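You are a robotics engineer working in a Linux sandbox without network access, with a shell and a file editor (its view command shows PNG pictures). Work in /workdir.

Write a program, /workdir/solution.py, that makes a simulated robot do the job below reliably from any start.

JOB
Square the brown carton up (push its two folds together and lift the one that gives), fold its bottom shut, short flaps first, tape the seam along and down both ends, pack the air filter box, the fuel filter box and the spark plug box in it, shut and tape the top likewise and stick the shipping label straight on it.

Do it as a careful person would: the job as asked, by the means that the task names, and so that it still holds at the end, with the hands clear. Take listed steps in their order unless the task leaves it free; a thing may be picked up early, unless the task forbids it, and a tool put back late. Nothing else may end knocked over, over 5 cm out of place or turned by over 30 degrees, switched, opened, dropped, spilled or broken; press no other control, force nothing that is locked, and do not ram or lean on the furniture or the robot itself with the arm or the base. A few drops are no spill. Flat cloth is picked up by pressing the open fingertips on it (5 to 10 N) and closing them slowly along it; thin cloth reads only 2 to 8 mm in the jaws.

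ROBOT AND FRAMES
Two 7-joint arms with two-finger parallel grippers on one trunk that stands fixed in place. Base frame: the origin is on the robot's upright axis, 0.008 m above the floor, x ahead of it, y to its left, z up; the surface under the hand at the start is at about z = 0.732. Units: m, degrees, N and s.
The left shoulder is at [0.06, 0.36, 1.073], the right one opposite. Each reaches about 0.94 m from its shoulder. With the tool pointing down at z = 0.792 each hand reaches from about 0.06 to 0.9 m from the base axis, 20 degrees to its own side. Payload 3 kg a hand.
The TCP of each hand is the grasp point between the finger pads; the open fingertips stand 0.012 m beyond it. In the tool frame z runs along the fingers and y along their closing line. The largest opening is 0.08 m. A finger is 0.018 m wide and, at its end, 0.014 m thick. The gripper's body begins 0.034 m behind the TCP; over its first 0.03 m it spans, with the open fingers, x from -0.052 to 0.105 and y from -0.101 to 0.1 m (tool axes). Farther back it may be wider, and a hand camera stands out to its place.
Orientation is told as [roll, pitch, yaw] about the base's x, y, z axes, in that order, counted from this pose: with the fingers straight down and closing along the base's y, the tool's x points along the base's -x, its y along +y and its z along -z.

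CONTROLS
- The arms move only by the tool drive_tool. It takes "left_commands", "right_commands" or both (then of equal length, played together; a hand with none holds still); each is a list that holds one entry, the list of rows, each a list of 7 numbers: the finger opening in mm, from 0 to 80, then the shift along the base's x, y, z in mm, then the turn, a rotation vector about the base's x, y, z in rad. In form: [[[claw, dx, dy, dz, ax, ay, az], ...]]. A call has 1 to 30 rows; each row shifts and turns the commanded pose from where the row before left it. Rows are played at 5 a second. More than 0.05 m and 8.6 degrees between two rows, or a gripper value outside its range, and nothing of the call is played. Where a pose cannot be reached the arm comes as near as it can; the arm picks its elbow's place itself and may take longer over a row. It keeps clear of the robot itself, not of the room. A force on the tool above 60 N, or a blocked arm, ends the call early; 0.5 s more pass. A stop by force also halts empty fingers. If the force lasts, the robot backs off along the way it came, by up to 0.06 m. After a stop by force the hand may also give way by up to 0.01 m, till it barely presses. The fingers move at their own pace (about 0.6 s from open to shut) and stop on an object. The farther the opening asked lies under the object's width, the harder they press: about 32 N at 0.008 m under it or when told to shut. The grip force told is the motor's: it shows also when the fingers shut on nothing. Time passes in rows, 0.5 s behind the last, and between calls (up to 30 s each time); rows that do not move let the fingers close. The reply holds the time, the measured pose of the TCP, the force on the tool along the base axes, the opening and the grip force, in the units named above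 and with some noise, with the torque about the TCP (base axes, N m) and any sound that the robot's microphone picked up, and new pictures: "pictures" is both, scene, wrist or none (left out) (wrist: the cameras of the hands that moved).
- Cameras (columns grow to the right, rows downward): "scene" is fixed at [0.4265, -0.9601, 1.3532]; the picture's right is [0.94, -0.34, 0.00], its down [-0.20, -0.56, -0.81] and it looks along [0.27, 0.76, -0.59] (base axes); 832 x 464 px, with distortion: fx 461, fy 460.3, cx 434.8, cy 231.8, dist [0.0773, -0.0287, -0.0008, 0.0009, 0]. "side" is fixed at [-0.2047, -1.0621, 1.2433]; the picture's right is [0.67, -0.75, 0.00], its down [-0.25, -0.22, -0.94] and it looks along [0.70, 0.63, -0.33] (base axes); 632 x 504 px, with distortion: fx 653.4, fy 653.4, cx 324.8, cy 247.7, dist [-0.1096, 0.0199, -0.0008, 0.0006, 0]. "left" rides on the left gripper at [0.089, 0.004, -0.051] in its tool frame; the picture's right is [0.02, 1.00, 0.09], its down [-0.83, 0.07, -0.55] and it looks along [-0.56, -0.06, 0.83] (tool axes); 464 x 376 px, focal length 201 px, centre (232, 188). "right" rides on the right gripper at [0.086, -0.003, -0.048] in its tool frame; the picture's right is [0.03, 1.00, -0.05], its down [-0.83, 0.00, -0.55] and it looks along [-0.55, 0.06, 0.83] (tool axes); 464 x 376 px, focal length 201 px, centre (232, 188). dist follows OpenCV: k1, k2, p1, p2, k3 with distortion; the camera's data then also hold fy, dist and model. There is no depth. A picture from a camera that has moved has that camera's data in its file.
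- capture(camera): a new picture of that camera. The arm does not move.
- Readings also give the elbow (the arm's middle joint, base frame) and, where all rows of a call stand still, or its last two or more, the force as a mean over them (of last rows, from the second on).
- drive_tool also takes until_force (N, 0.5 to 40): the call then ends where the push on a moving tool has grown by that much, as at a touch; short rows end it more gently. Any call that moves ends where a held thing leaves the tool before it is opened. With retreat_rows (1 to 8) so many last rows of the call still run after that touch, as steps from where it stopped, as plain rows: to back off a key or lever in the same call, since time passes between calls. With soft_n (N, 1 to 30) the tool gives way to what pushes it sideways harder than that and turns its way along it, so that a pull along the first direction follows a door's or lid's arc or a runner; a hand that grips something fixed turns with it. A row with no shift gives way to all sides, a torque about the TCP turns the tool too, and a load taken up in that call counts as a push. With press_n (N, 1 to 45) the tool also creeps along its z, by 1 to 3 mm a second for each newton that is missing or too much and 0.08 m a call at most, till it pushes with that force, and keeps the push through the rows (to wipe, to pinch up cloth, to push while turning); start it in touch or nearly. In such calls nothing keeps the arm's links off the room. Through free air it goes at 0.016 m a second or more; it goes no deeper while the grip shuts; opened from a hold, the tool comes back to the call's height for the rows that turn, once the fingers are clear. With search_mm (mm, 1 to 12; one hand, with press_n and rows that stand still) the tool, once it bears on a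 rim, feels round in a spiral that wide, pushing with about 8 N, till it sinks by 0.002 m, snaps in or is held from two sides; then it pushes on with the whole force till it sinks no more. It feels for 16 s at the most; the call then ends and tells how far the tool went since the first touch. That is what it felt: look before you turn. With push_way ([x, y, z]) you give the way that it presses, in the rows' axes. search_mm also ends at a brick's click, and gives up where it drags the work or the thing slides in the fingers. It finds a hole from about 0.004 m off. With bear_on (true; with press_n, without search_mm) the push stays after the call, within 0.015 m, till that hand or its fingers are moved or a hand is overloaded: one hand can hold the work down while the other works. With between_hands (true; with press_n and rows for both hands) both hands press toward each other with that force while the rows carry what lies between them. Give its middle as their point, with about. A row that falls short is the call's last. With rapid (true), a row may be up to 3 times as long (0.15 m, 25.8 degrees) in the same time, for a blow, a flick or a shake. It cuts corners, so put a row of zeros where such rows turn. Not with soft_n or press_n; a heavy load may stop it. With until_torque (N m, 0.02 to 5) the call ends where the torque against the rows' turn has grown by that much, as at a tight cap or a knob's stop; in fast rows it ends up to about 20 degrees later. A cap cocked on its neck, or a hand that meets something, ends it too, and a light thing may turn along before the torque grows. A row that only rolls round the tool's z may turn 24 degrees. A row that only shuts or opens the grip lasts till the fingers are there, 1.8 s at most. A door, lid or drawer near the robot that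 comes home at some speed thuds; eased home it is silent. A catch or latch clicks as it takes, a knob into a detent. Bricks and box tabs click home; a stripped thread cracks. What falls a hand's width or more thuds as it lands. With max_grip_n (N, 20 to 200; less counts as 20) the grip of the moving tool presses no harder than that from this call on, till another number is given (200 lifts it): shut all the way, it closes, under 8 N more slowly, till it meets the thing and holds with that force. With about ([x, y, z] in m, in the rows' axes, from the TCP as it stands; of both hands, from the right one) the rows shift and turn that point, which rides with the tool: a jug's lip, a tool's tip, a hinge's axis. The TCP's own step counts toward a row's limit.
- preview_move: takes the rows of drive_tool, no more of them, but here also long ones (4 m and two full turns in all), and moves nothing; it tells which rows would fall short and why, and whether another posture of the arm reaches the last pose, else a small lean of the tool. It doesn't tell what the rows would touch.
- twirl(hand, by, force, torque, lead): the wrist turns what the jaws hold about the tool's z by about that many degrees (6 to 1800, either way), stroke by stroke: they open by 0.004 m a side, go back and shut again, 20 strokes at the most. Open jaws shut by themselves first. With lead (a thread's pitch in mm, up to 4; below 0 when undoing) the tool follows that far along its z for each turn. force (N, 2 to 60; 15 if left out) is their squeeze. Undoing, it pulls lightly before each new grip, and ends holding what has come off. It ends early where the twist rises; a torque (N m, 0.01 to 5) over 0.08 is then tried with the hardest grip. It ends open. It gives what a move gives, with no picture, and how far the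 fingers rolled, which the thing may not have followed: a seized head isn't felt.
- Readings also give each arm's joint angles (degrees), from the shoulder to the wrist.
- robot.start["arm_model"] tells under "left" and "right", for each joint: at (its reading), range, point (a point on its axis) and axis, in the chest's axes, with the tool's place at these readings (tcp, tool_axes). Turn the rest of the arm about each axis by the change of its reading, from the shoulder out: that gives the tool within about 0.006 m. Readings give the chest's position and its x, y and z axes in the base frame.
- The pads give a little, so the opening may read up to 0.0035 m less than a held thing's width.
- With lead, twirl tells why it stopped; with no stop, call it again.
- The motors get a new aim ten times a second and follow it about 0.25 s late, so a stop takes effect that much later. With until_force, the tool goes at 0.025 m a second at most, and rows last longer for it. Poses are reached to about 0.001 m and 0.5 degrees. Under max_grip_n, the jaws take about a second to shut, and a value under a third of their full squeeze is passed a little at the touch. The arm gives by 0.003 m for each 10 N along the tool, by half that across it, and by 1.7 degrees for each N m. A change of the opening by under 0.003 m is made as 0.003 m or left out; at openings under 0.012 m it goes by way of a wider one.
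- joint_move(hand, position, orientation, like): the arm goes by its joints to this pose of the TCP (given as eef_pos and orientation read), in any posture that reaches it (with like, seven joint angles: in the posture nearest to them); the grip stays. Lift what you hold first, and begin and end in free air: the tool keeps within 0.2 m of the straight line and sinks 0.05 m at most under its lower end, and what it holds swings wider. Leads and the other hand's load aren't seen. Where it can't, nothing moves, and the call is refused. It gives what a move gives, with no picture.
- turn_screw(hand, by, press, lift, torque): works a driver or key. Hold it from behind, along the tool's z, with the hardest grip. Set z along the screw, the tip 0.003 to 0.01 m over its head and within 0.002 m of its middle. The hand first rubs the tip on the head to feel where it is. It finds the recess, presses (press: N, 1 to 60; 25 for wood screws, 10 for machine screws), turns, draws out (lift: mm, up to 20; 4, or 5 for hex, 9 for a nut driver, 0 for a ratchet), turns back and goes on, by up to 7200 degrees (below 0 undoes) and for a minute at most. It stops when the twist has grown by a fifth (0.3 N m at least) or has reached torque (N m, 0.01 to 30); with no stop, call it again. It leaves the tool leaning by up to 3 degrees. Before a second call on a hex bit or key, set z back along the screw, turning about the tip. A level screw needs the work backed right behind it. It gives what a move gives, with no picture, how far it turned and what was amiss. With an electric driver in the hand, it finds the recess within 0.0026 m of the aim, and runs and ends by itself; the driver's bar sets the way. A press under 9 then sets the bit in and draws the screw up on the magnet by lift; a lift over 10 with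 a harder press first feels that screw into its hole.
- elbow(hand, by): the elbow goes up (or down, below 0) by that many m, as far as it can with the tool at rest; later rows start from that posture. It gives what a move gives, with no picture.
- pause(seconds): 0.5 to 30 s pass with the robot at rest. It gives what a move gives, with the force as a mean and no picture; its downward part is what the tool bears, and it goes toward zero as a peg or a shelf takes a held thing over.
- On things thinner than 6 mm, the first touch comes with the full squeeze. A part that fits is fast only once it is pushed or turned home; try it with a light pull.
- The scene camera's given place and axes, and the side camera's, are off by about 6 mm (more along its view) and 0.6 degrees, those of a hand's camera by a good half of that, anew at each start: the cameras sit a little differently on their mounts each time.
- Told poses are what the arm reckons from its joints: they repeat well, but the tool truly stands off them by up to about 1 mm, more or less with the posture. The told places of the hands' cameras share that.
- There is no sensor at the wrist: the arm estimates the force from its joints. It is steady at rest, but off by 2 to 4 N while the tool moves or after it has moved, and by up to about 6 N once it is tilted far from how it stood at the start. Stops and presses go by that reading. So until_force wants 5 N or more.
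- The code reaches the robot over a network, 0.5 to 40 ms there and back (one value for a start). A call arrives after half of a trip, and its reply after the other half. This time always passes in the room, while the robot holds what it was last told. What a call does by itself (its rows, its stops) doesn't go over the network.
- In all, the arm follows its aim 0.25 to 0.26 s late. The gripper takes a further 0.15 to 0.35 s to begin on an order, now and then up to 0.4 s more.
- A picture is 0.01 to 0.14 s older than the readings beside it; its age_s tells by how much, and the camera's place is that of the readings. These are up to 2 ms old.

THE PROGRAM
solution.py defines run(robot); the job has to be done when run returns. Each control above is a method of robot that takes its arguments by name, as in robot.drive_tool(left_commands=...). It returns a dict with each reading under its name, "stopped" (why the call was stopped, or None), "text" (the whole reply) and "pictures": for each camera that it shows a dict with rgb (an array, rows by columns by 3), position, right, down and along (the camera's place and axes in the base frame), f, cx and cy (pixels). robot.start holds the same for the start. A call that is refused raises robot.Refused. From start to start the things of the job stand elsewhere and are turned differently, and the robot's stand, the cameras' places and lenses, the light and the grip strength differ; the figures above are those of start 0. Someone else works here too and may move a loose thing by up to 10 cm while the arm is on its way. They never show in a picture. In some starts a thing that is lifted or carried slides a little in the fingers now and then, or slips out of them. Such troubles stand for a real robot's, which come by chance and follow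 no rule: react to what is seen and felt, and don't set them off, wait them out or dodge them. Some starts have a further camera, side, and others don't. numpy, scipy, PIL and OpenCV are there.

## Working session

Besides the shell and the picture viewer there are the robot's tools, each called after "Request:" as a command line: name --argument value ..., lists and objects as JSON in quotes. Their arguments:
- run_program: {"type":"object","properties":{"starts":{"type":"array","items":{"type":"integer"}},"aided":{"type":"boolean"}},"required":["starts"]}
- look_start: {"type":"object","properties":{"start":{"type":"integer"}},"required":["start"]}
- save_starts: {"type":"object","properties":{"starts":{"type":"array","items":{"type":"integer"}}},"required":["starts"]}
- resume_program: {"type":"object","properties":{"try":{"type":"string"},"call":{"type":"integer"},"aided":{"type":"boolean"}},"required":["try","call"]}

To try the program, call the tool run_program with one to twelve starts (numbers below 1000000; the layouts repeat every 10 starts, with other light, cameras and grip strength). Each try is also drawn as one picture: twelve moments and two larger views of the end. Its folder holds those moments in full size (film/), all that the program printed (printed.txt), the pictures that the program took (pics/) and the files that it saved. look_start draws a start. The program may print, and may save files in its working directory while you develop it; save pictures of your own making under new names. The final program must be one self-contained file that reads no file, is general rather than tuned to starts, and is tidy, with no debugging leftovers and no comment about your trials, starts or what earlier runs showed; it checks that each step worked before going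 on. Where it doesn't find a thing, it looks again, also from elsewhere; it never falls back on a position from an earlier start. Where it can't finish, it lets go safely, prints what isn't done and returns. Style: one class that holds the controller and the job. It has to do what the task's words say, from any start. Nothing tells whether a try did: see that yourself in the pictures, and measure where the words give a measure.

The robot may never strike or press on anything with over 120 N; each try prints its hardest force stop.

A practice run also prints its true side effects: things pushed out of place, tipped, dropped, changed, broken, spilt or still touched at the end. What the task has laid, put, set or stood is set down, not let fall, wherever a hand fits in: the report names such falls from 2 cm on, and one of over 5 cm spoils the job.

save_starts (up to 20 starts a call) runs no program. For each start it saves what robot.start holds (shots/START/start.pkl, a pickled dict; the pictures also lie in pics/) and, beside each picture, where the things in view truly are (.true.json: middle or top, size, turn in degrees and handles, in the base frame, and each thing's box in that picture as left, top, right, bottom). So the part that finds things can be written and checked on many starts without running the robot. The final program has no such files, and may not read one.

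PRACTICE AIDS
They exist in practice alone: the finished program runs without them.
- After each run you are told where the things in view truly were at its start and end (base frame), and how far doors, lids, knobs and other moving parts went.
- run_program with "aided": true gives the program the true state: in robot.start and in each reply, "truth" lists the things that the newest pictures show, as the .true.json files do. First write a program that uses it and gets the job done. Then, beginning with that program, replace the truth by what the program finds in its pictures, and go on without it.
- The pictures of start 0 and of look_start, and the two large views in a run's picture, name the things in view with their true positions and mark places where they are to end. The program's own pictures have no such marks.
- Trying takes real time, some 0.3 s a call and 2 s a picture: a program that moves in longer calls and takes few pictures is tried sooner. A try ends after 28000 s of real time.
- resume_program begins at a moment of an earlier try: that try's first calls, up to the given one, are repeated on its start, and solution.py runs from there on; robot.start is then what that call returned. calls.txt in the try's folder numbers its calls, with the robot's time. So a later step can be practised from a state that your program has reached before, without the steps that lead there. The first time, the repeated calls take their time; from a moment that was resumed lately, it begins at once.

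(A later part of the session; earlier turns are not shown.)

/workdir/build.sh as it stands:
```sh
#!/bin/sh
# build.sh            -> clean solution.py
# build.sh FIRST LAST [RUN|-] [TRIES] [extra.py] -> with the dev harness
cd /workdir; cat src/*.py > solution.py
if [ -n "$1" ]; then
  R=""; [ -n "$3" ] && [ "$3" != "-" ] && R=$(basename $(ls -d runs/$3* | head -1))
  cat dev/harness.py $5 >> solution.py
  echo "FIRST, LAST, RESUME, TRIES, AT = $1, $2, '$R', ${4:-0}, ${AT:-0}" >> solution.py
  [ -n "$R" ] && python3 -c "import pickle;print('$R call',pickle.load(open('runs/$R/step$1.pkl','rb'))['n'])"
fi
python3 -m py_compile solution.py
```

```bash
cd /workdir && sed -n 1,250p src/h_job.py
```

```text
    # ------------------------------------------------------------ the job

    def survey(self):
        views = self.balance_colours(self.overview())
        self.find_all(views)
        spot = next(self.free_places(np.array([0.6, -0.1, self.table]), 0.045))
        hand = 'left' if spot[1] > 0 else 'right'
        probes = [(hand, (TIP * Z, turn(Z, yaw) @ TOOL_DOWN, 15), 0) for yaw in range(-90, 90, 30)]
        probe = probes[self.grip_costs(probes, (spot, np.eye(3)), self.obstacles()).argmin()][1]
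        self.travel(hand, [shifted(probe, spot + 0.03 * Z)])
        self.table = self.touch(hand, -0.06 * Z)[2] - TIP
        self.nudge(hand, 0.06 * Z)
        self.find('carton', views)
        self.calibrate_cameras()
        self.find_all(self.overview())

    def make_room(self):
        self.choose_places()
        for name in sorted(('gun', *GOODS), key=lambda name: self.handiness(name, self.frames[name])):
            if self.awkwardness(name, self.frames[name]) > 0.8:
                self.attempt(self.clear_away, name)

    def slide_carton(self):
        """Draws the flat carton to where both arms reach its folds."""
        work = squaring_work()
        presses = [(hand, pressing(x * X + 3 * CARD * Z, 90, lean, 80), abs(x - WIDTH / 2) * 5 + lean / 100)
                   for hand in HANDS for x in (0.035, WIDTH / 2, 0.115) for lean in (0, 20)]
        for _ in range(5):
            now, goal = self.frames['carton'], self.squaring_place
            if apart(now, goal) < 0.03 and self.burden(now, *work)[0] < self.burden(goal, *work)[0] + 0.4:
                return
            if not self.drag('carton', goal, presses, 8):
                self.make_room()

    def square_up(self):
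        self.find('carton')
        if self.forms['carton'][0] < 6 and apart(self.frames['carton'], self.squaring_place) > 0.03:
            self.make_room()
            self.slide_carton()
        angle = self.forms['carton'][0]
        paths = placed(self.frames['carton'], raising_paths(min(angle, 89)))
        outward = {hand: -SIDE[hand] * self.frames['carton'][1] @ X for hand in HANDS}
        self.travel_both({hand: [shifted(path[0], 0.008 * outward[hand] + 0.06 * Z)] + path for hand, path in paths.items()})
        self.move({hand: [shifted(path[0], 0.008 * outward[hand] + 0.008 * Z)] for hand, path in paths.items()})
        for hand in HANDS if angle < 6 else ['left']:
            lowest = min((self.aimed[hand][1] @ [x, 0, TIP])[2] for x in (-TIP_HALF, TIP_HALF))
            error = self.touch(hand, -0.025 * Z)[2] + lowest - self.table
            paths[hand] = [shifted(point, error * Z) for point in paths[hand]]
            self.nudge(hand, 0.005 * Z)
        self.move({hand: path[:3] for hand, path in paths.items()}, step=0.003, hold=1)
        self.move({hand: path[2:] for hand, path in paths.items()}, step=0.014, hold=1)
        self.move({'left': [shifted(paths['left'][-1], out * outward['left'] + up * Z) for out, up in ((0.015, 0.015), (0.06, 0.16), (0.2, 0.24))]})
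        beyond = [at_lifted_fold(a, 0, 0.006 * sin(a)) for a in (*range(95, 131, 5), 133)]
        self.move(placed(self.frames['carton'], {'right': beyond}), step=0.02)
        self.call('pause', seconds=30)
        self.move(placed(self.frames['carton'], {'right': [at_lifted_fold(a, 0, 0.004) for a in (*range(130, 94, -5), 92)]}), step=0.02, hold=1)
        self.nudge('right', 0.06 * Z, step=0.01)
        self.note('carton', self.frames['carton'], [88])
        self.find('carton')
        if abs(self.forms['carton'][0] - 90) > 7:
            raise RuntimeError('the carton has not stayed square')

    def tip_over(self, axis, half, begin, first_roll, height, goal, end):
        """Clamps the carton between the hands at a point, gives it a quarter turn, and sets that point down in a goal frame."""
        frame = self.frames['carton']
        start = placed(frame, clamping_paths(axis, half, [(begin, first_roll, gap) for gap in (0.03, 0.012, -0.008)]))
        turning = joined(*[placed(blend(frame, goal, share), clamping_paths(axis, half, [
            ((begin + (end - begin) * share) * LEVEL + height * Z, first_roll - 90 * share, -0.008)])) for share in np.linspace(0, 1, 21)])
        finish = placed(goal, clamping_paths(axis, half, [(end + 0.0005 * Z, first_roll - 90, gap) for gap in (-0.008, 0.012, 0.03)]))
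        self.travel_both(joined(start, turning, finish))
        free = {hand: self.force(hand) for hand in HANDS}
        self.move(start, step=0.006, hold=2)
        if sum((free[hand] - self.force(hand)) @ frame[1] @ axis * SIDE[hand] for hand in HANDS) < 10:
            raise RuntimeError('the hands do not feel the carton between them')
        self.move(turning, step=0.014)
        self.move(finish, step=0.007)

    def stand_on_flaps(self):
        """Stands the tube up with its bottom flaps on top."""
        if not self.middle:
            angle = self.forms['carton'][0]
            goal = within(self.work_place, (0 * X, turn(Z, -QUARTER_TURN)))
            self.tip_over(X, ON_END, WIDTH / 2 * cos(angle) * X + ON_SIDE * Z, 20, 0.17, goal, ON_FLAPS * Z)
            self.middle = ON_FLAPS
            self.note('carton', goal, [angle, 0, 0, 0, 0])
        self.find('carton')

    def carry_carton(self, goal, angle):
        """Takes the carton by its long flaps to a place, and sets its walls to an angle on the way."""
        frame, (now, *flaps) = self.frames['carton'], self.forms['carton']
        skew = WIDTH / 2 * (cos(now) - cos(angle))

        def pinch(share, rise, opening):
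            paths = pinching_paths(self.middle, flaps[::2], rise, opening)
            return placed(blend(frame, goal, share), {hand: [shifted(path[0], -SIDE[hand] * skew * share * X)] for hand, path in paths.items()})

        carrying = joined(*[pinch(share, 0.003, 0) for share in np.linspace(0, 1, 20)])
        self.travel_both(joined(pinch(0, 0.04, 40), carrying))
        if self.move(pinch(0, 0, 40), until_force=8):
            raise RuntimeError('a finger came down on a flap')
        self.move(pinch(0, 0, 0), hold=2, max_grip_n=20)
        if min(map(self.gap, HANDS)) < 0.001:
            raise RuntimeError('the fingers missed a flap')
        self.move(carrying, hold=2)
        for rise, opening in ((0, 0), (0, 40), (0.04, 40)):
            self.move(pinch(1, rise, opening), hold=1)
        self.note('carton', goal, [angle, *flaps])
        self.find('carton')

    def drag_carton(self, goal):
        self.drag('carton', goal, [(hand, on_lid(self.middle, x, 0, 0), -3 * x) for hand in HANDS for x in (0, -0.05)], 11)

    def bring_carton(self, goal):
        """Sees to it that the standing carton is at a place: by its long flaps while they are open, or else by its lid."""
        for _ in range(4):
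            if apart(self.frames['carton'], goal) < 0.025:
                return
            if max(self.forms['carton'][1::2]) < 20:
                self.carry_carton(goal, self.forms['carton'][0])
            else:
                self.drag_carton(goal)

    def turn_lengthwise(self):
        """Turns the tube to its place and trues its corners."""
        for _ in range(4):
            if apart(self.frames['carton'], self.work_place) > 0.012 or abs(self.forms['carton'][0] - 90) > 1.2:
                self.carry_carton(self.work_place, 90)

    def work_flaps(self, make_paths, *legs, dwell=0):
        """Takes both hands to the first stage of some work on two flaps and through its legs, resting before the last."""
        paths = [placed(self.frames['carton'], make_paths(self.middle, stages)) for stages in legs]
        self.travel_both(joined(*paths))
        for leg in paths[:-1]:
            if self.move(leg, until_force=24):
                raise RuntimeError('a flap does not give')
        self.call('pause', seconds=dwell)
        self.move(paths[-1], step=0.012, slack=0.03)

    def spread_long_flaps(self):
        """Bends the long flaps outward, so that the hands get in between them."""
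        self.bring_carton(self.work_place)
        angle, *flaps = self.forms['carton']
        if max(flaps[::2]) > -35:
            inside = -0.014 - FLAP * sin(max(*flaps[::2], 0))
            self.work_flaps(long_flap_paths, [(inside, 0.095, 20), (inside, 0.05, 20)] + [pulling_out(a) for a in range(0, 91, 10)],
                            [pulling_out(a) for a in range(80, 29, -10)] + [(0.03, 0.13, 20)], dwell=20)
            self.note('carton', self.frames['carton'], [angle, -50, flaps[1], -50, flaps[3]])
            self.find('carton')
            if max(self.forms['carton'][1::2]) > -35:
                raise RuntimeError('a long flap has not stayed out')

    def fold_short_flaps(self):
        """Bends the short flaps far enough in for them to spring back to level."""
        self.spread_long_flaps()
        angle, *flaps = self.forms['carton']
        first = min(*flaps[1::2], 60)
        fold = [(a, np.interp(a, (0, 90), (0.05, 0.03)), 0) for a in np.linspace(first, 155, 17)]
        self.work_flaps(short_flap_paths, [(first, 0.1, 0.01), (first, 0.05, 0.01)] + fold,
                        [(a, 0.03, 0) for a in range(145, 69, -10)] + [(20, 0.1, 0)], dwell=30)
        self.note('carton', self.frames['carton'], [angle, flaps[0], 90, flaps[2], 90])
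        self.find('carton')
        if min(self.forms['carton'][2::2]) < 78:
            raise RuntimeError('a short flap has not stayed down')

    def fold_long_flaps(self):
        self.bring_carton(self.work_place)
        angle, *flaps = self.forms['carton']
        fold = [pushing_in(a) for a in np.linspace(min(flaps[::2]) - 12, 98, 16)]
        self.work_flaps(long_flap_paths, [(fold[0][0] + 0.03, 0.09, 45), (fold[0][0] + 0.02, *fold[0][1:])] + fold,
                        [pushing_in(a) for a in range(90, 29, -10)] + [(0.05, 0.12, 30)], dwell=25)
        self.note('carton', self.frames['carton'], [angle, 50, 90, 50, 90])
        self.find('carton')
        if min(self.forms['carton'][1::2]) < 38:
            raise RuntimeError('a long flap has not stayed in')

    def view_carton(self, hand, eye, target, body=None):
        """A view whose places are told from the middle of the lid."""
        origin, axes = shifted(self.frames['carton'], (self.middle + LID) * Z)
        return self.view_from(hand, origin + axes @ eye, origin + axes @ target, None if body is None else axes @ body)

    def gun_path(self, *stages):
        grip = opened(self.held['right'][1], 0)
        return placed(self.frames['carton'], {'right': [within(gun_at(self.middle, *stage), grip) for stage in stages]})

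    def lid_path(self, *stages):
        return placed(self.frames['carton'], {'left': [on_lid(self.middle, *stage) for stage in stages]})

    def fetch_gun(self):
        self.clear_away('gun')
        self.bring_carton(self.work_place)
        self.gun_rest = self.frames['gun']
        self.take('gun', lambda hand, grip, reluctance: np.inf if reluctance else 0)
        self.travel('right', self.gun_path((0.15, 0.075, 96), (0.15, -0.05, 96), (-0.05, 0, 40), (-0.122, -0.045, 40))['right'])
        self.find('carton', [self.view_carton('left', eye, -0.06 * Z) for eye in ((-0.12, 0.2, 0.16), (-0.24, 0.02, 0.15))])
        if apart(self.frames['carton'], self.work_place) > 0.035:
            raise RuntimeError('the carton has been moved')
        self.check_gun_grip([self.view_carton('left', (-0.1, 0.01, 0.2), (0.15, 0, 0.11), Z)])

    def press_roller(self, stage, axis, give):
        """Presses the roller on, along x (axis 0) or down (1), till the arm or the grip gives and the tape is heard. Returns where it bears."""
        stage, lid, gap = list(stage), shifted(self.frames['carton'], (self.middle + LID) * Z), self.gap('right')
        for left in reversed(range(7)):
            stage[axis] += give
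            self.move(self.gun_path(stage), step=0.004, hold=1)
            gun = within(inverse(lid), within(self.pose('right'), inverse(self.held['right'][1])))
            reached = (gun[0] + gun[1] @ GUN_ROLLER)[2 * axis]
            if 'rip' in self.heard or not left:
                if self.gap('right') > gap + 0.0008:
                    return stage[axis] - give
                if (stage[axis] - reached) / give > 0.55:
                    return reached
            stage[axis] = reached
        raise RuntimeError('the roller has not met the carton')

    def lay_tape(self):
        """Draws tape up the far end, along the seam and down the near end, while the left hand holds the flaps down."""
        self.travel('left', self.lid_path((-0.08, 0, 0.05))['left'])
        self.move(self.lid_path((-0.08, 0, -0.0127)), step=0.008, hold=1)
        self.note('carton', self.frames['carton'], [self.forms['carton'][0], 90, 90, 90, 90])
        self.confirm_carton()
        self.move(self.gun_path((0.152, 0.04, 96), (0.147, -TAPE_END, 96)))
        self.heard = ''
        far = self.press_roller((ON_END + ROLLER_RADIUS, -TAPE_END, 96), 0, -0.009)
        self.move(self.gun_path(*[(far + x, rise, 96) for x, rise in (
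            (-0.01, -TAPE_END), (-0.01, -0.003), (-0.007, 0.006), (-0.01, 0.013), (-0.019, 0.014))]), step=0.005)
        if 'rip' not in self.heard:
            raise RuntimeError('the tape has not taken hold')
        top = self.press_roller((far - 0.024, ROLLER_RADIUS, 96), 1, -0.004)
        self.move(self.gun_path((far - 0.026, top - 0.004, 96), (0.017, top - 0.004, 96)), step=0.005)
        self.move(self.lid_path((-0.08, 0, 0.04), (-0.08, 0.2, 0.05)), step=0.015)
        self.move(self.gun_path(*np.linspace((0.017, top - 0.004, 96), (-0.053, top - 0.007, 40), 25)))
        self.travel('left', self.lid_path((0.04, 0.17, 0.055, 26))['left'])
        self.move(self.lid_path((0.04, 0.05, 0.025, 26)))
        self.move(self.lid_path((0.04, 0.05, -0.011, 26)), step=0.005, hold=1)
        near = far - 2 * (ON_END + ROLLER_RADIUS)
        self.move(self.gun_path(*[(near + x, top + rise, 40) for x, rise in (
            (0.01, -0.007), (0, -0.004), (-0.009, -0.008), (-0.009, -0.018))]), step=0.004)
        self.heard = ''
        wall = self.press_roller((near, -0.011, 40), 0, 0.008)
        self.move(self.gun_path((wall + 0.008, -0.012, 40), (wall + 0.008, 0.002 - TAPE_END, 40)), step=0.004)
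        for slope in range(48, 73, 6):
            if not self.heard.endswith('snap'):
                self.move(self.gun_path((wall, -TAPE_END, slope)), swing=2, hold=2)
        self.move(self.gun_path((near - 0.034, -0.045, 60)), step=0.005)
        self.move(self.lid_path((0.04, 0.05, 0.04, 26), (0, 0.25, 0.06, 26)), step=0.02)

    def lay_gun_down(self, frame):
        if self.held:
            self.put('right', frame)
```

```bash
cd /workdir && sed -n 251,470p src/h_job.py; cat dev/harness.py; ./build.sh 0 23 - 3
```

```text
        else:
            self.find('gun')
        for _ in range(3):
            if self.stances['gun'] or apart(self.frames['gun'], frame) > 0.03:
                self.relocate('gun', frame)

    def tape_shows(self):
        """Whether the long flaps lie shut and a strip stands out from the card along the seam and down both ends."""
        views = [self.view_carton(hand, (-0.2 * SIDE[hand], 0, 0.11), -0.08 * SIDE[hand] * X) for hand in HANDS]
        self.find('carton', views)
        origin, axes = shifted(self.frames['carton'], (self.middle + LID) * Z)
        for line in [np.linspace(-0.1 * X, 0.1 * X, 21)] + [np.linspace((x, 0, -0.012), (x, 0, -0.04), 8) for x in (-ON_END, ON_END)]:
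            points, shows = origin + (line[:, None] + np.outer((-0.04, -0.01, 0.01, 0.04), Y)) @ axes.T, False
            for view in views if line[0, 2] == 0 else [views[int(line[0, 0] > 0)]]:
                tone = sample(cv2.blur(view['tones'], (5, 3)), project(view, points))
                shows |= np.linalg.norm(tone[:, [1, 2]] - tone[:, [0, 3]], axis=-1).min(1) > 0.05
            if shows.mean() < 0.7:
                return False
        return min(self.forms['carton'][1::2]) > 80

    def tape_seam(self):
        self.attempt(self.fetch_gun)
        self.lay_tape()
        self.attempt(self.lay_gun_down, self.gun_rest)
        if not self.tape_shows():
            raise RuntimeError('the tape does not lie as it should')

    def turn_over(self):
        self.find('carton')
        if self.middle == ON_FLAPS:
            self.bring_carton(self.work_place)
        angle = self.forms['carton'][0]
        for stance, (begin, roll, height, end), middle, form in (
                (ON_FLAPS, (ON_FLAPS * Z, 45, 0.185, ON_END * Z), ON_END, [angle, 90, 90, 90, 90]),
                (ON_END, (ON_END * Z - 0.035 * X, 62, 0.16, (LID + 0.035) * Z), LID, [180 - angle, 0, 0, 0, 0])):
            if self.middle == stance:
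                self.tip_over(-Y, ON_SIDE, begin, roll, height, self.work_place, end)
                self.middle = middle
                self.note('carton', self.work_place, form)
                self.find('carton')

    def in_carton_frame(self, name):
        return (corners(self.boxes[name][0]) - self.frames['carton'][0]) @ self.frames['carton'][1]

    def packing_path(self, name, hand, grip):
        under = self.boxes['air filter box'][0][2][2] * 2 if name == 'fuel filter box' else 0.005
        beside = self.in_carton_frame('spark plug box')[:, 0].max() + self.boxes[name][0][2][1] + 0.003
        facing = 0 * X, turn(Z, 180 * (grip[1][0, 0] < 0))
        return [within(within(self.frames['carton'], pose), within(facing, opened(grip, self.aimed[hand][2])))
                for pose in packing_poses(name, hand, 2 * CARD + under, beside)]

    def stowed(self, name):
        """Whether a box lies in the carton, under its rim, clear of the short flaps' swing and of the next box's place."""
        x, _, z = self.in_carton_frame(name).T
        depth = LID + SHORT_CREASE - z
        return (self.in_carton(self.frames[name][0]) and depth.min() > 0 and np.hypot(END_WALL - np.abs(x), depth).min() > FLAP - 0.012
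                and (name != 'spark plug box' or x.max() < -0.019))

    def pack(self, name):
        def bias(hand, grip, reluctance):
            return np.inf if reluctance else easiest(hand, self.packing_path(name, hand, grip))[1].max()

        self.find(name)
        if self.stowed(name):
            return
        if self.stances[name] or not self.in_carton(self.frames[name][0]):
            self.park(name, 1.5)
        self.bring_carton(self.work_place)
        hand = self.take(name, bias)
        grip = self.held[hand][1]
        self.travel(hand, self.packing_path(name, hand, grip))
        self.find('carton', [self.picture(hand)])
        path = self.packing_path(name, hand, grip)
        self.travel(hand, path)
        if self.move({hand: path}, step=0.01, swing=3, until_force=9) and apart(self.aimed[hand], path[-1]) > 0.012:
            raise RuntimeError(f'the {name} met something on its way in')
        self.let_go(hand, 2000 * self.boxes[name][0][2][1] + 11)
        self.note(name, self.resting(name, place_of(within(self.aimed[hand], inverse(grip)))))
        self.move({hand: [opened(shifted(point, 0.025 * Z), self.aimed[hand][2]) for point in path[:0:-1]]}, step=0.01, swing=4)
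        self.move({hand: [opened(path[0], 80)]})
        self.find(name, [self.picture(hand)])
        if not self.stowed(name):
            raise RuntimeError(f'the {name} does not lie well in the carton')

    def label_place(self):
        return within(self.frames['carton'], LABEL_PLACE)

    def clear_feeder(self):
        """Draws the shut carton aside if it stands where a hand has to go under the label."""
        def gap(place):
            return clearance(filled(within(self.frames['feeder'], PEELING_ROOM)),
                             [within(level_frame(*place, self.table), block((LENGTH, WIDTH, 2 * LID)))])

        self.find('feeder')
        for _ in range(4):
            now = place_of(self.frames['carton'])
            if gap(now) < 0.015:
                goal = self.best_place_for(labelling_work(), [now + y * Y for y in np.arange(-0.2, 0.21, 0.04)],
                                           lambda place: np.linalg.norm((place - now) / (0.5, 0.5, 30)) + (max(0.04 - gap(place), 0) / 0.015) ** 2)
                self.drag_carton(goal)

    def peel_label(self):
        """Takes the label off its feeder by its free end."""
        def cost(choice):
            hand, way = choice
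            return max(self.grip_costs([(hand, point, 0) for point in path], frame, self.obstacles(name)).max() for name, frame, path in (
                ('feeder', self.frames['feeder'], peeling_path(way)), ('carton', self.label_place(), laying_path(way)))) - 0.15 * way * SIDE[hand]

        for _ in range(4):
            hand, way = min(itertools.product(HANDS, (1, -1)), key=cost)
            top = self.frames['feeder'][0] + FEEDER[2] * Z
            self.find('feeder', [self.view_from(hand, top + 0.2 * Z - 0.08 * X, top)])
            planned = self.frames['feeder']
            self.travel(hand, [within(planned, point) for point in peeling_path(way)])
            self.find('feeder', [self.picture(hand)])
            if apart(planned, self.frames['feeder']) < 0.008:
                break
        path = [within(self.frames['feeder'], point) for point in peeling_path(way)]
        if self.move({hand: path[:3]}, until_force=10):
            raise RuntimeError('the fingers met the feeder')
        self.grip(hand, 0, 20)
        self.move({hand: path[3:]}, step=0.006)
        if self.fit('feeder', [self.picture(hand)], place_of(self.frames['feeder']))[0] > 0.7:
            raise RuntimeError('the label is still on its feeder')
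        self.held[hand] = 'label', label_grip(0.01 - LABEL[0] / 2, 0, 32, 0, way)

    def pinning_pose(self, hand, place):
        """The pose on the label's far end that leaves the other arm the most room to draw back."""
        pins = pinning_grips(hand)
        holder = arm_spheres(OTHER[hand], self.joints(OTHER[hand])[None])[0, :-4]
        holder = np.vstack([holder, holder - np.r_[0.08 * place[1][:, 0], 0]])
        joints = easiest(hand, [within(place, pin) for _, pin, _ in pins])[0]
        near = np.maximum(0.08 - separation(arm_spheres(hand, joints)[:, :-4], holder), 0)
        return within(place, pins[np.argmin(self.grip_costs(pins, place, self.obstacles('carton')) + (near / 0.04) ** 2)][1])

    def stick_label(self):
        """Lays the label on the lid, where the other hand pins it while the fingers are peeled off its glue."""
        for hand, (_, grip) in list(self.held.items()):
            other, laying = OTHER[hand], laying_path(np.sign(grip[1][1, 0]))
            self.travel(hand, [within(self.label_place(), point) for point in laying])
            self.find('carton', [self.view_carton(other, (0, -0.22 * SIDE[hand], 0.2), 0 * X)])
            place = self.label_place()
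            self.move({hand: [within(place, point) for point in laying]}, step=0.005)
            pin = self.pinning_pose(other, place)
            over = shifted(pin, 0.045 * Z)
            self.travel(other, [shifted(over, 0.1 * SIDE[other] * Y), over, pin])
            self.move({other: [over]})
            self.move({other: [shifted(pin, -0.004 * Z)]}, step=0.004, hold=1)
            self.let_go(hand, 16)
            self.nudge(hand, place[1] @ [-0.06, 0, 0], step=0.003)
            self.nudge(hand, place[1] @ [-0.08, 0, 0.05], step=0.01, slack=0.1)
            self.move({other: [over]}, step=0.005)
        self.note('label', self.label_place())

    def press_label(self):
        hand = 'left' if self.frames['label'][0][1] > 0 else 'right'
        self.retire(OTHER[hand])
        presses = [within(self.frames['label'], (x * X + (TIP + rise) * Z, TOOL_DOWN, 36)) for x in (0.04, 0, -0.04) for rise in (0.04, -0.007, 0.02)]
        self.travel(hand, presses)
        for i in range(0, len(presses), 3):
            self.move({hand: presses[i:i + 2]}, step=0.006, hold=3)
            self.move({hand: presses[i + 2:i + 3]}, step=0.006)
        views = [self.view_carton(hand, (0, 0.03 * SIDE[hand], 0.24), 0 * X)]
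        self.find('carton', views)
        if not self.locate('label', views) or not self.in_carton(self.frames['label'][0]):
            raise RuntimeError('the label does not show on the lid')
        if abs(wrap(place_of(self.frames['label'])[2] - place_of(self.frames['carton'])[2])) > 8:
            self.flaws.append('sticking the label on straight')

    def tidy_up(self):
        self.lay_gun_down(self.homes['gun'])
        for hand in HANDS:
            self.retire(hand)

    def steps(self):
        return [('finding the things', self.survey),
                ('making room', self.make_room),
                ('drawing the carton near', self.slide_carton),
                ('checking the cameras', self.calibrate_cameras),
                ('squaring the carton up', self.square_up),
                ('standing it bottom up', self.stand_on_flaps),
                ('turning it lengthwise', self.turn_lengthwise),
                ('folding the short bottom flaps', self.fold_short_flaps),
                ('folding the long bottom flaps', self.fold_long_flaps),
                ('taping the bottom', self.tape_seam),
                ('turning the carton over', self.turn_over),
                ('opening its top', self.spread_long_flaps),
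                *[('packing the ' + name, self.pack, name) for name in GOODS],
                ('folding the short top flaps', self.fold_short_flaps),
                ('folding the long top flaps', self.fold_long_flaps),
                ('taping the top', self.tape_seam),
                ('making way to the label', self.clear_feeder),
                ('peeling the label off', self.peel_label),
                ('sticking it on', self.stick_label),
                ('pressing it down', self.press_label),
                ('putting the tape gun back', self.tidy_up)]

    def run(self):
        steps = self.steps()
        for i, (_, *step) in enumerate(steps):
            try:
                self.attempt(*step)
            except RuntimeError:
                self.flaws += [name for name, *_ in steps[i:]]
                break
        print('Not done: ' + ', '.join(self.flaws) if self.flaws else 'The carton is packed, taped and labelled.')


def run(robot):
    CartonPacker(robot).run()


# ================= development harness
import pickle, os, time, builtins, traceback
np.set_printoptions(precision=4, suppress=True, linewidth=170)
_LOG = open('log.txt', 'w')
def print(*a, **k): builtins.print(*a, **k, file=_LOG, flush=True)
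TRUE_NAMES = {'gun': 'red tape gun', 'label': 'shipping label', 'feeder': 'shipping label', 'board': 'leaflet'}
def true_carton(T):
    t = {k[13:]: v for k, v in T.items() if k.startswith('brown')}
    th = [t[k]['now'] if k != 'back wall' else 180 - t[k]['now'] for k in ('left wall', 'right wall', 'back wall') if k in t]
    th = th[0] if th else 90.
    s, h, e = 0.075 * cos(th), 0.075 * sin(th), 0.0017
    mid = dict(front=np.array([-s, 0, -h - e]), back=np.array([s, 0, h + e]), right=np.array([0.11 + e, 0, 0]), left=np.array([-0.11 - e, 0, 0]))
    A, B = [], []
    for k, v in t.items():
        w = k.split()
        if k == '': A.append(mid['front']); B.append(v['centre'])
        elif w[-1] == 'wall': A += [mid[w[0]], mid[w[0]] - 0.05 * Y]; B += [v['centre'], np.array(v['centre']) + 0.05 * np.array(v['axis'])]
        elif w[-1] == 'flap': A.append(mid[w[0]] + Y * (1 if w[1] == 'top' else -1) * (0.0505 if w[0] in ('front', 'back') else 0.047)); B.append(v['pivot'])
    if len(A) < 4: return None
    A, B = np.array(A), np.array(B)
    R = Rotation.align_vectors(B - B.mean(0), A - A.mean(0))[0].as_matrix(); C = B.mean(0) - R @ A.mean(0)
    return C, R, th, {k: v for k, v in t.items() if 'flap' in k}, C + R @ mid['front']
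class Dev(CartonPacker):
    n = 0; truth = {}; verbose = False; stale = True
    def call(self, control, **a):
        self.n += 1
        try: r = super().call(control, **a)
        except RuntimeError as e: self.n -= 1; print(f'   [{self.n}] {str(e)[:170]}'); raise
        if control == 'capture':
            self.truth = {**({} if self.stale else self.truth), **{t['name']: t for t in r.get('truth') or ()}}; self.stale = False
            return r
        ex = [l[:150] for l in r['text'].split('\n') if not l.startswith(('t:', 'left_', 'right_', 'chest', 'stops so far', 'stopped', 'heard: rip', 'right joints allow', 'left joints allow'))]
        f = max(np.linalg.norm(self.force(h)) for h in HANDS)
        if ex or f > 35 or r['stopped'] and 'until_force' not in a: print(f'   [{self.n}] {control} F{f:.0f}', (r['stopped'] or '')[:110], ex)
        if self.verbose: self.tell()
        return r
    def tell(self, tag=''):
        F = self.frames['carton']
        print(f'   [{self.n}]', tag, *[f"{h[0].upper()} {(within(inverse(F), self.pose(h))[0] * 1000).round(1)} F{(self.force(h) @ F[1]).round(1)} g{self.gap(h) * 1000:.0f}" for h in HANDS])
    def picture(self, hand):
        v = super().picture(hand); v['n'] = self.n
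        pickle.dump({k: x for k, x in v.items() if k not in ('smooth', 'tones', 'free')}, open(f'v{self.n}.pkl', 'wb'))
        return v
    def peek(self, tag='', cam='scene'):
        self.stale = True; p = self.call('capture', camera=cam)['pictures'][cam]; pickle.dump(p, open(f'p{self.n}.pkl', 'wb'))
        print(f'   [{self.n}] peek', tag, self.versus('carton')); self.stale = True
    def versus(self, name):
        if name not in self.frames: return ''
        F = self.frames[name]
        if name == 'carton':
            t = true_carton(self.truth)
            if not t: return ''
            C, R, th, flaps, front = t; out = f'true th {th:.1f} at {((C if self.middle else front) - F[0]) @ F[1] * 1000 // 0.1 / 10} yaw {wrap(heading(R[:, 0]) - place_of(F)[2], 0, 180):.1f}'
            if self.middle:
                up = [v for v in flaps.values() if v['pivot'][2] > C[2]]
                out += f' tilt {np.degrees(np.arccos(min(abs(R[2, 1]), 1))):.1f} flaps ' + str([next((round(v['now']) for v in up if (np.array(v['pivot']) - C) @ F[1] @ d > 0.05), None) for d in (-Y, X, Y, -X)])
            return out
        t = self.truth.get(TRUE_NAMES.get(name, name))
        if not t: return ''
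        p = np.array(t['handles'][0] if name == 'gun' else t['centre'])
        return f"true at {(p - F[0]) @ F[1] * 1000 // 0.1 / 10} yaw {wrap(t['yaw'] + 90 * (name in ('label', 'feeder', 'board')) - place_of(F)[2], 0, 180):.1f}" + (f" scale {max(t['size']) / GOODS[name][0]:.3f} tilt {t.get('tilt')}" if name in GOODS else '')
    def locate(self, name, views, *a, **k):
        FITS.clear(); ok = super().locate(name, views, *a, **k); self.stale = True
        print(f"  [{self.n}] {name[:6]} v{[v['n'] for v in views]} {FITS}", *((np.round(place_of(self.frames[name]), 3), np.round(self.forms[name], 2 if name in GOODS else 1), self.versus(name)) if ok else ['NOT FOUND']))
        return ok
    def run(self, first=0, last=99):
        for i, (name, *step) in list(enumerate(self.steps()))[first:last + 1]:
            pickle.dump({k: v for k, v in self.__dict__.items() if k != 'robot'}, open(f'step{i}.pkl', 'wb'))
            print(f"STEP {i} {name} (call {self.n}, t {self.reading['t']:.0f}, cpu {time.process_time():.0f})")
            try: self.attempt(*step, **({'tries': TRIES} if TRIES else {}))
            except Exception: print(*traceback.format_exc().splitlines()[-1 if 'RuntimeError' in traceback.format_exc()[-300:] else -9:], sep='\n'); return
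        pickle.dump({k: v for k, v in self.__dict__.items() if k != 'robot'}, open(f'step{i + 1}.pkl', 'wb'))
        print(f"END (call {self.n}, t {self.reading['t']:.0f}, cpu {time.process_time():.0f})")
FITS = []; _fit = fit_outline
def fit_outline(*a, **k):
    r = _fit(*a, **k); FITS.append(round(float(r[1]), 2)); return r
class Tape:
    """Records the replies; with AT, first plays those of the earlier run up to that call."""
    def __init__(self, robot):
        self.robot, self.start, self.Refused, self.out, self.old = robot, robot.start, robot.Refused, open('replies.pkl', 'wb'), []
    def load(self, n):
        f = open(f'/workdir/runs/{RESUME}/replies.pkl', 'rb')
        while True:
            try: e = pickle.load(f)
            except EOFError: break
            if n < e[0] <= AT: self.old.append(e)
    def __getattr__(self, control):
        def call(**a):
            if self.old:
                _, c, r = self.old.pop(0); assert c == control, (self.job.n, c, control)
            else:
                try: r = getattr(self.robot, control)(**a)
                except self.Refused as e: r = str(e)
            pickle.dump((self.job.n, control, r), self.out); self.out.flush()
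            if isinstance(r, str): raise self.Refused(r)
            return r
        return call
def run(robot):
    robot = Tape(robot)
    if RESUME:
        j = Dev.__new__(Dev); j.__dict__.update(pickle.load(open(f'/workdir/runs/{RESUME}/step{FIRST}.pkl', 'rb'))); j.robot = robot; j.verbose = False; j.patch()
    else: j = Dev(robot)
    robot.job = j
    if AT: robot.load(j.n)
    j.run(FIRST, LAST)
_cg = Dev.check_gun_grip
def check_grip(self, views, hand='right'):
    FITS.clear(); a = self.held[hand][1]
    try: _cg(self, views)
    finally: b = self.held[hand][1]; print(f"  [{self.n}] grip v{[v['n'] for v in views]} {FITS}", ((b[0] - a[0]) * 1000).round(1), np.degrees(rotvec(b[1] @ a[1].T))[1].round(1))
Dev.check_gun_grip = check_grip
def goods(self):
    self.stale = True; self.call('capture', camera='scene'); self.call('capture', camera='left'); self.call('capture', camera='right'); F = self.frames['carton']
    print('   goods', self.versus('carton'), *[f"\n     {n[:3]} {((np.array(t['centre']) - F[0]) @ F[1] * 1000).round()} yaw {wrap(t['yaw'] - place_of(F)[2], 0, 90):.0f} tilt {t.get('tilt')}" for n in GOODS for t in [self.truth.get(n)] if t])
Dev.goods = goods
def patch(self):
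    self.__dict__.setdefault('stances', dict.fromkeys(self.forms, 0)); self.__dict__.setdefault('flaws', [])
    if 'feeder' not in self.forms:
        for d in (self.frames, self.boxes): d['feeder'] = d.pop('label')
        self.forms['feeder'] = []; self.stances['feeder'] = 0
Dev.patch = patch
def confirm_carton(self):
    V = [self.picture(hand) for hand in HANDS]; share, _, values = self.fit('carton', V, place_of(self.frames['carton']))
    print(f"  [{self.n}] confirm {share:.2f} {apart(self.resting('carton', values[:3]), self.frames['carton']) * 1000:.0f}")
    if share < 0.3 or apart(self.resting('carton', values[:3]), self.frames['carton']) > 0.015:
        self.find('carton')
        raise RuntimeError('the carton is not where it was')
Dev.confirm_carton = confirm_carton
def let_go(self, hand, opening):
    n = self.held[hand][0]
    if n in GOODS: print(f"  [{self.n}] release {n[:3]} {GOODS[n][1] * self.forms[n][0] * 1000:.1f} gap {self.gap(hand) * 1000:.1f} F {self.reading[hand + '_grasp_force']:.1f}")
    CartonPacker.let_go(self, hand, opening)
Dev.let_go = let_go
def patch(self):
    for n in GOODS: self.forms[n] = self.forms[n][:1]
Dev.patch = patch
def drag(self, name, goal, *a):
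    print(f"  [{self.n}] drag {name[:3]} to", np.round(place_of(goal), 3)); return CartonPacker.drag(self, name, goal, *a)
Dev.drag = drag
```

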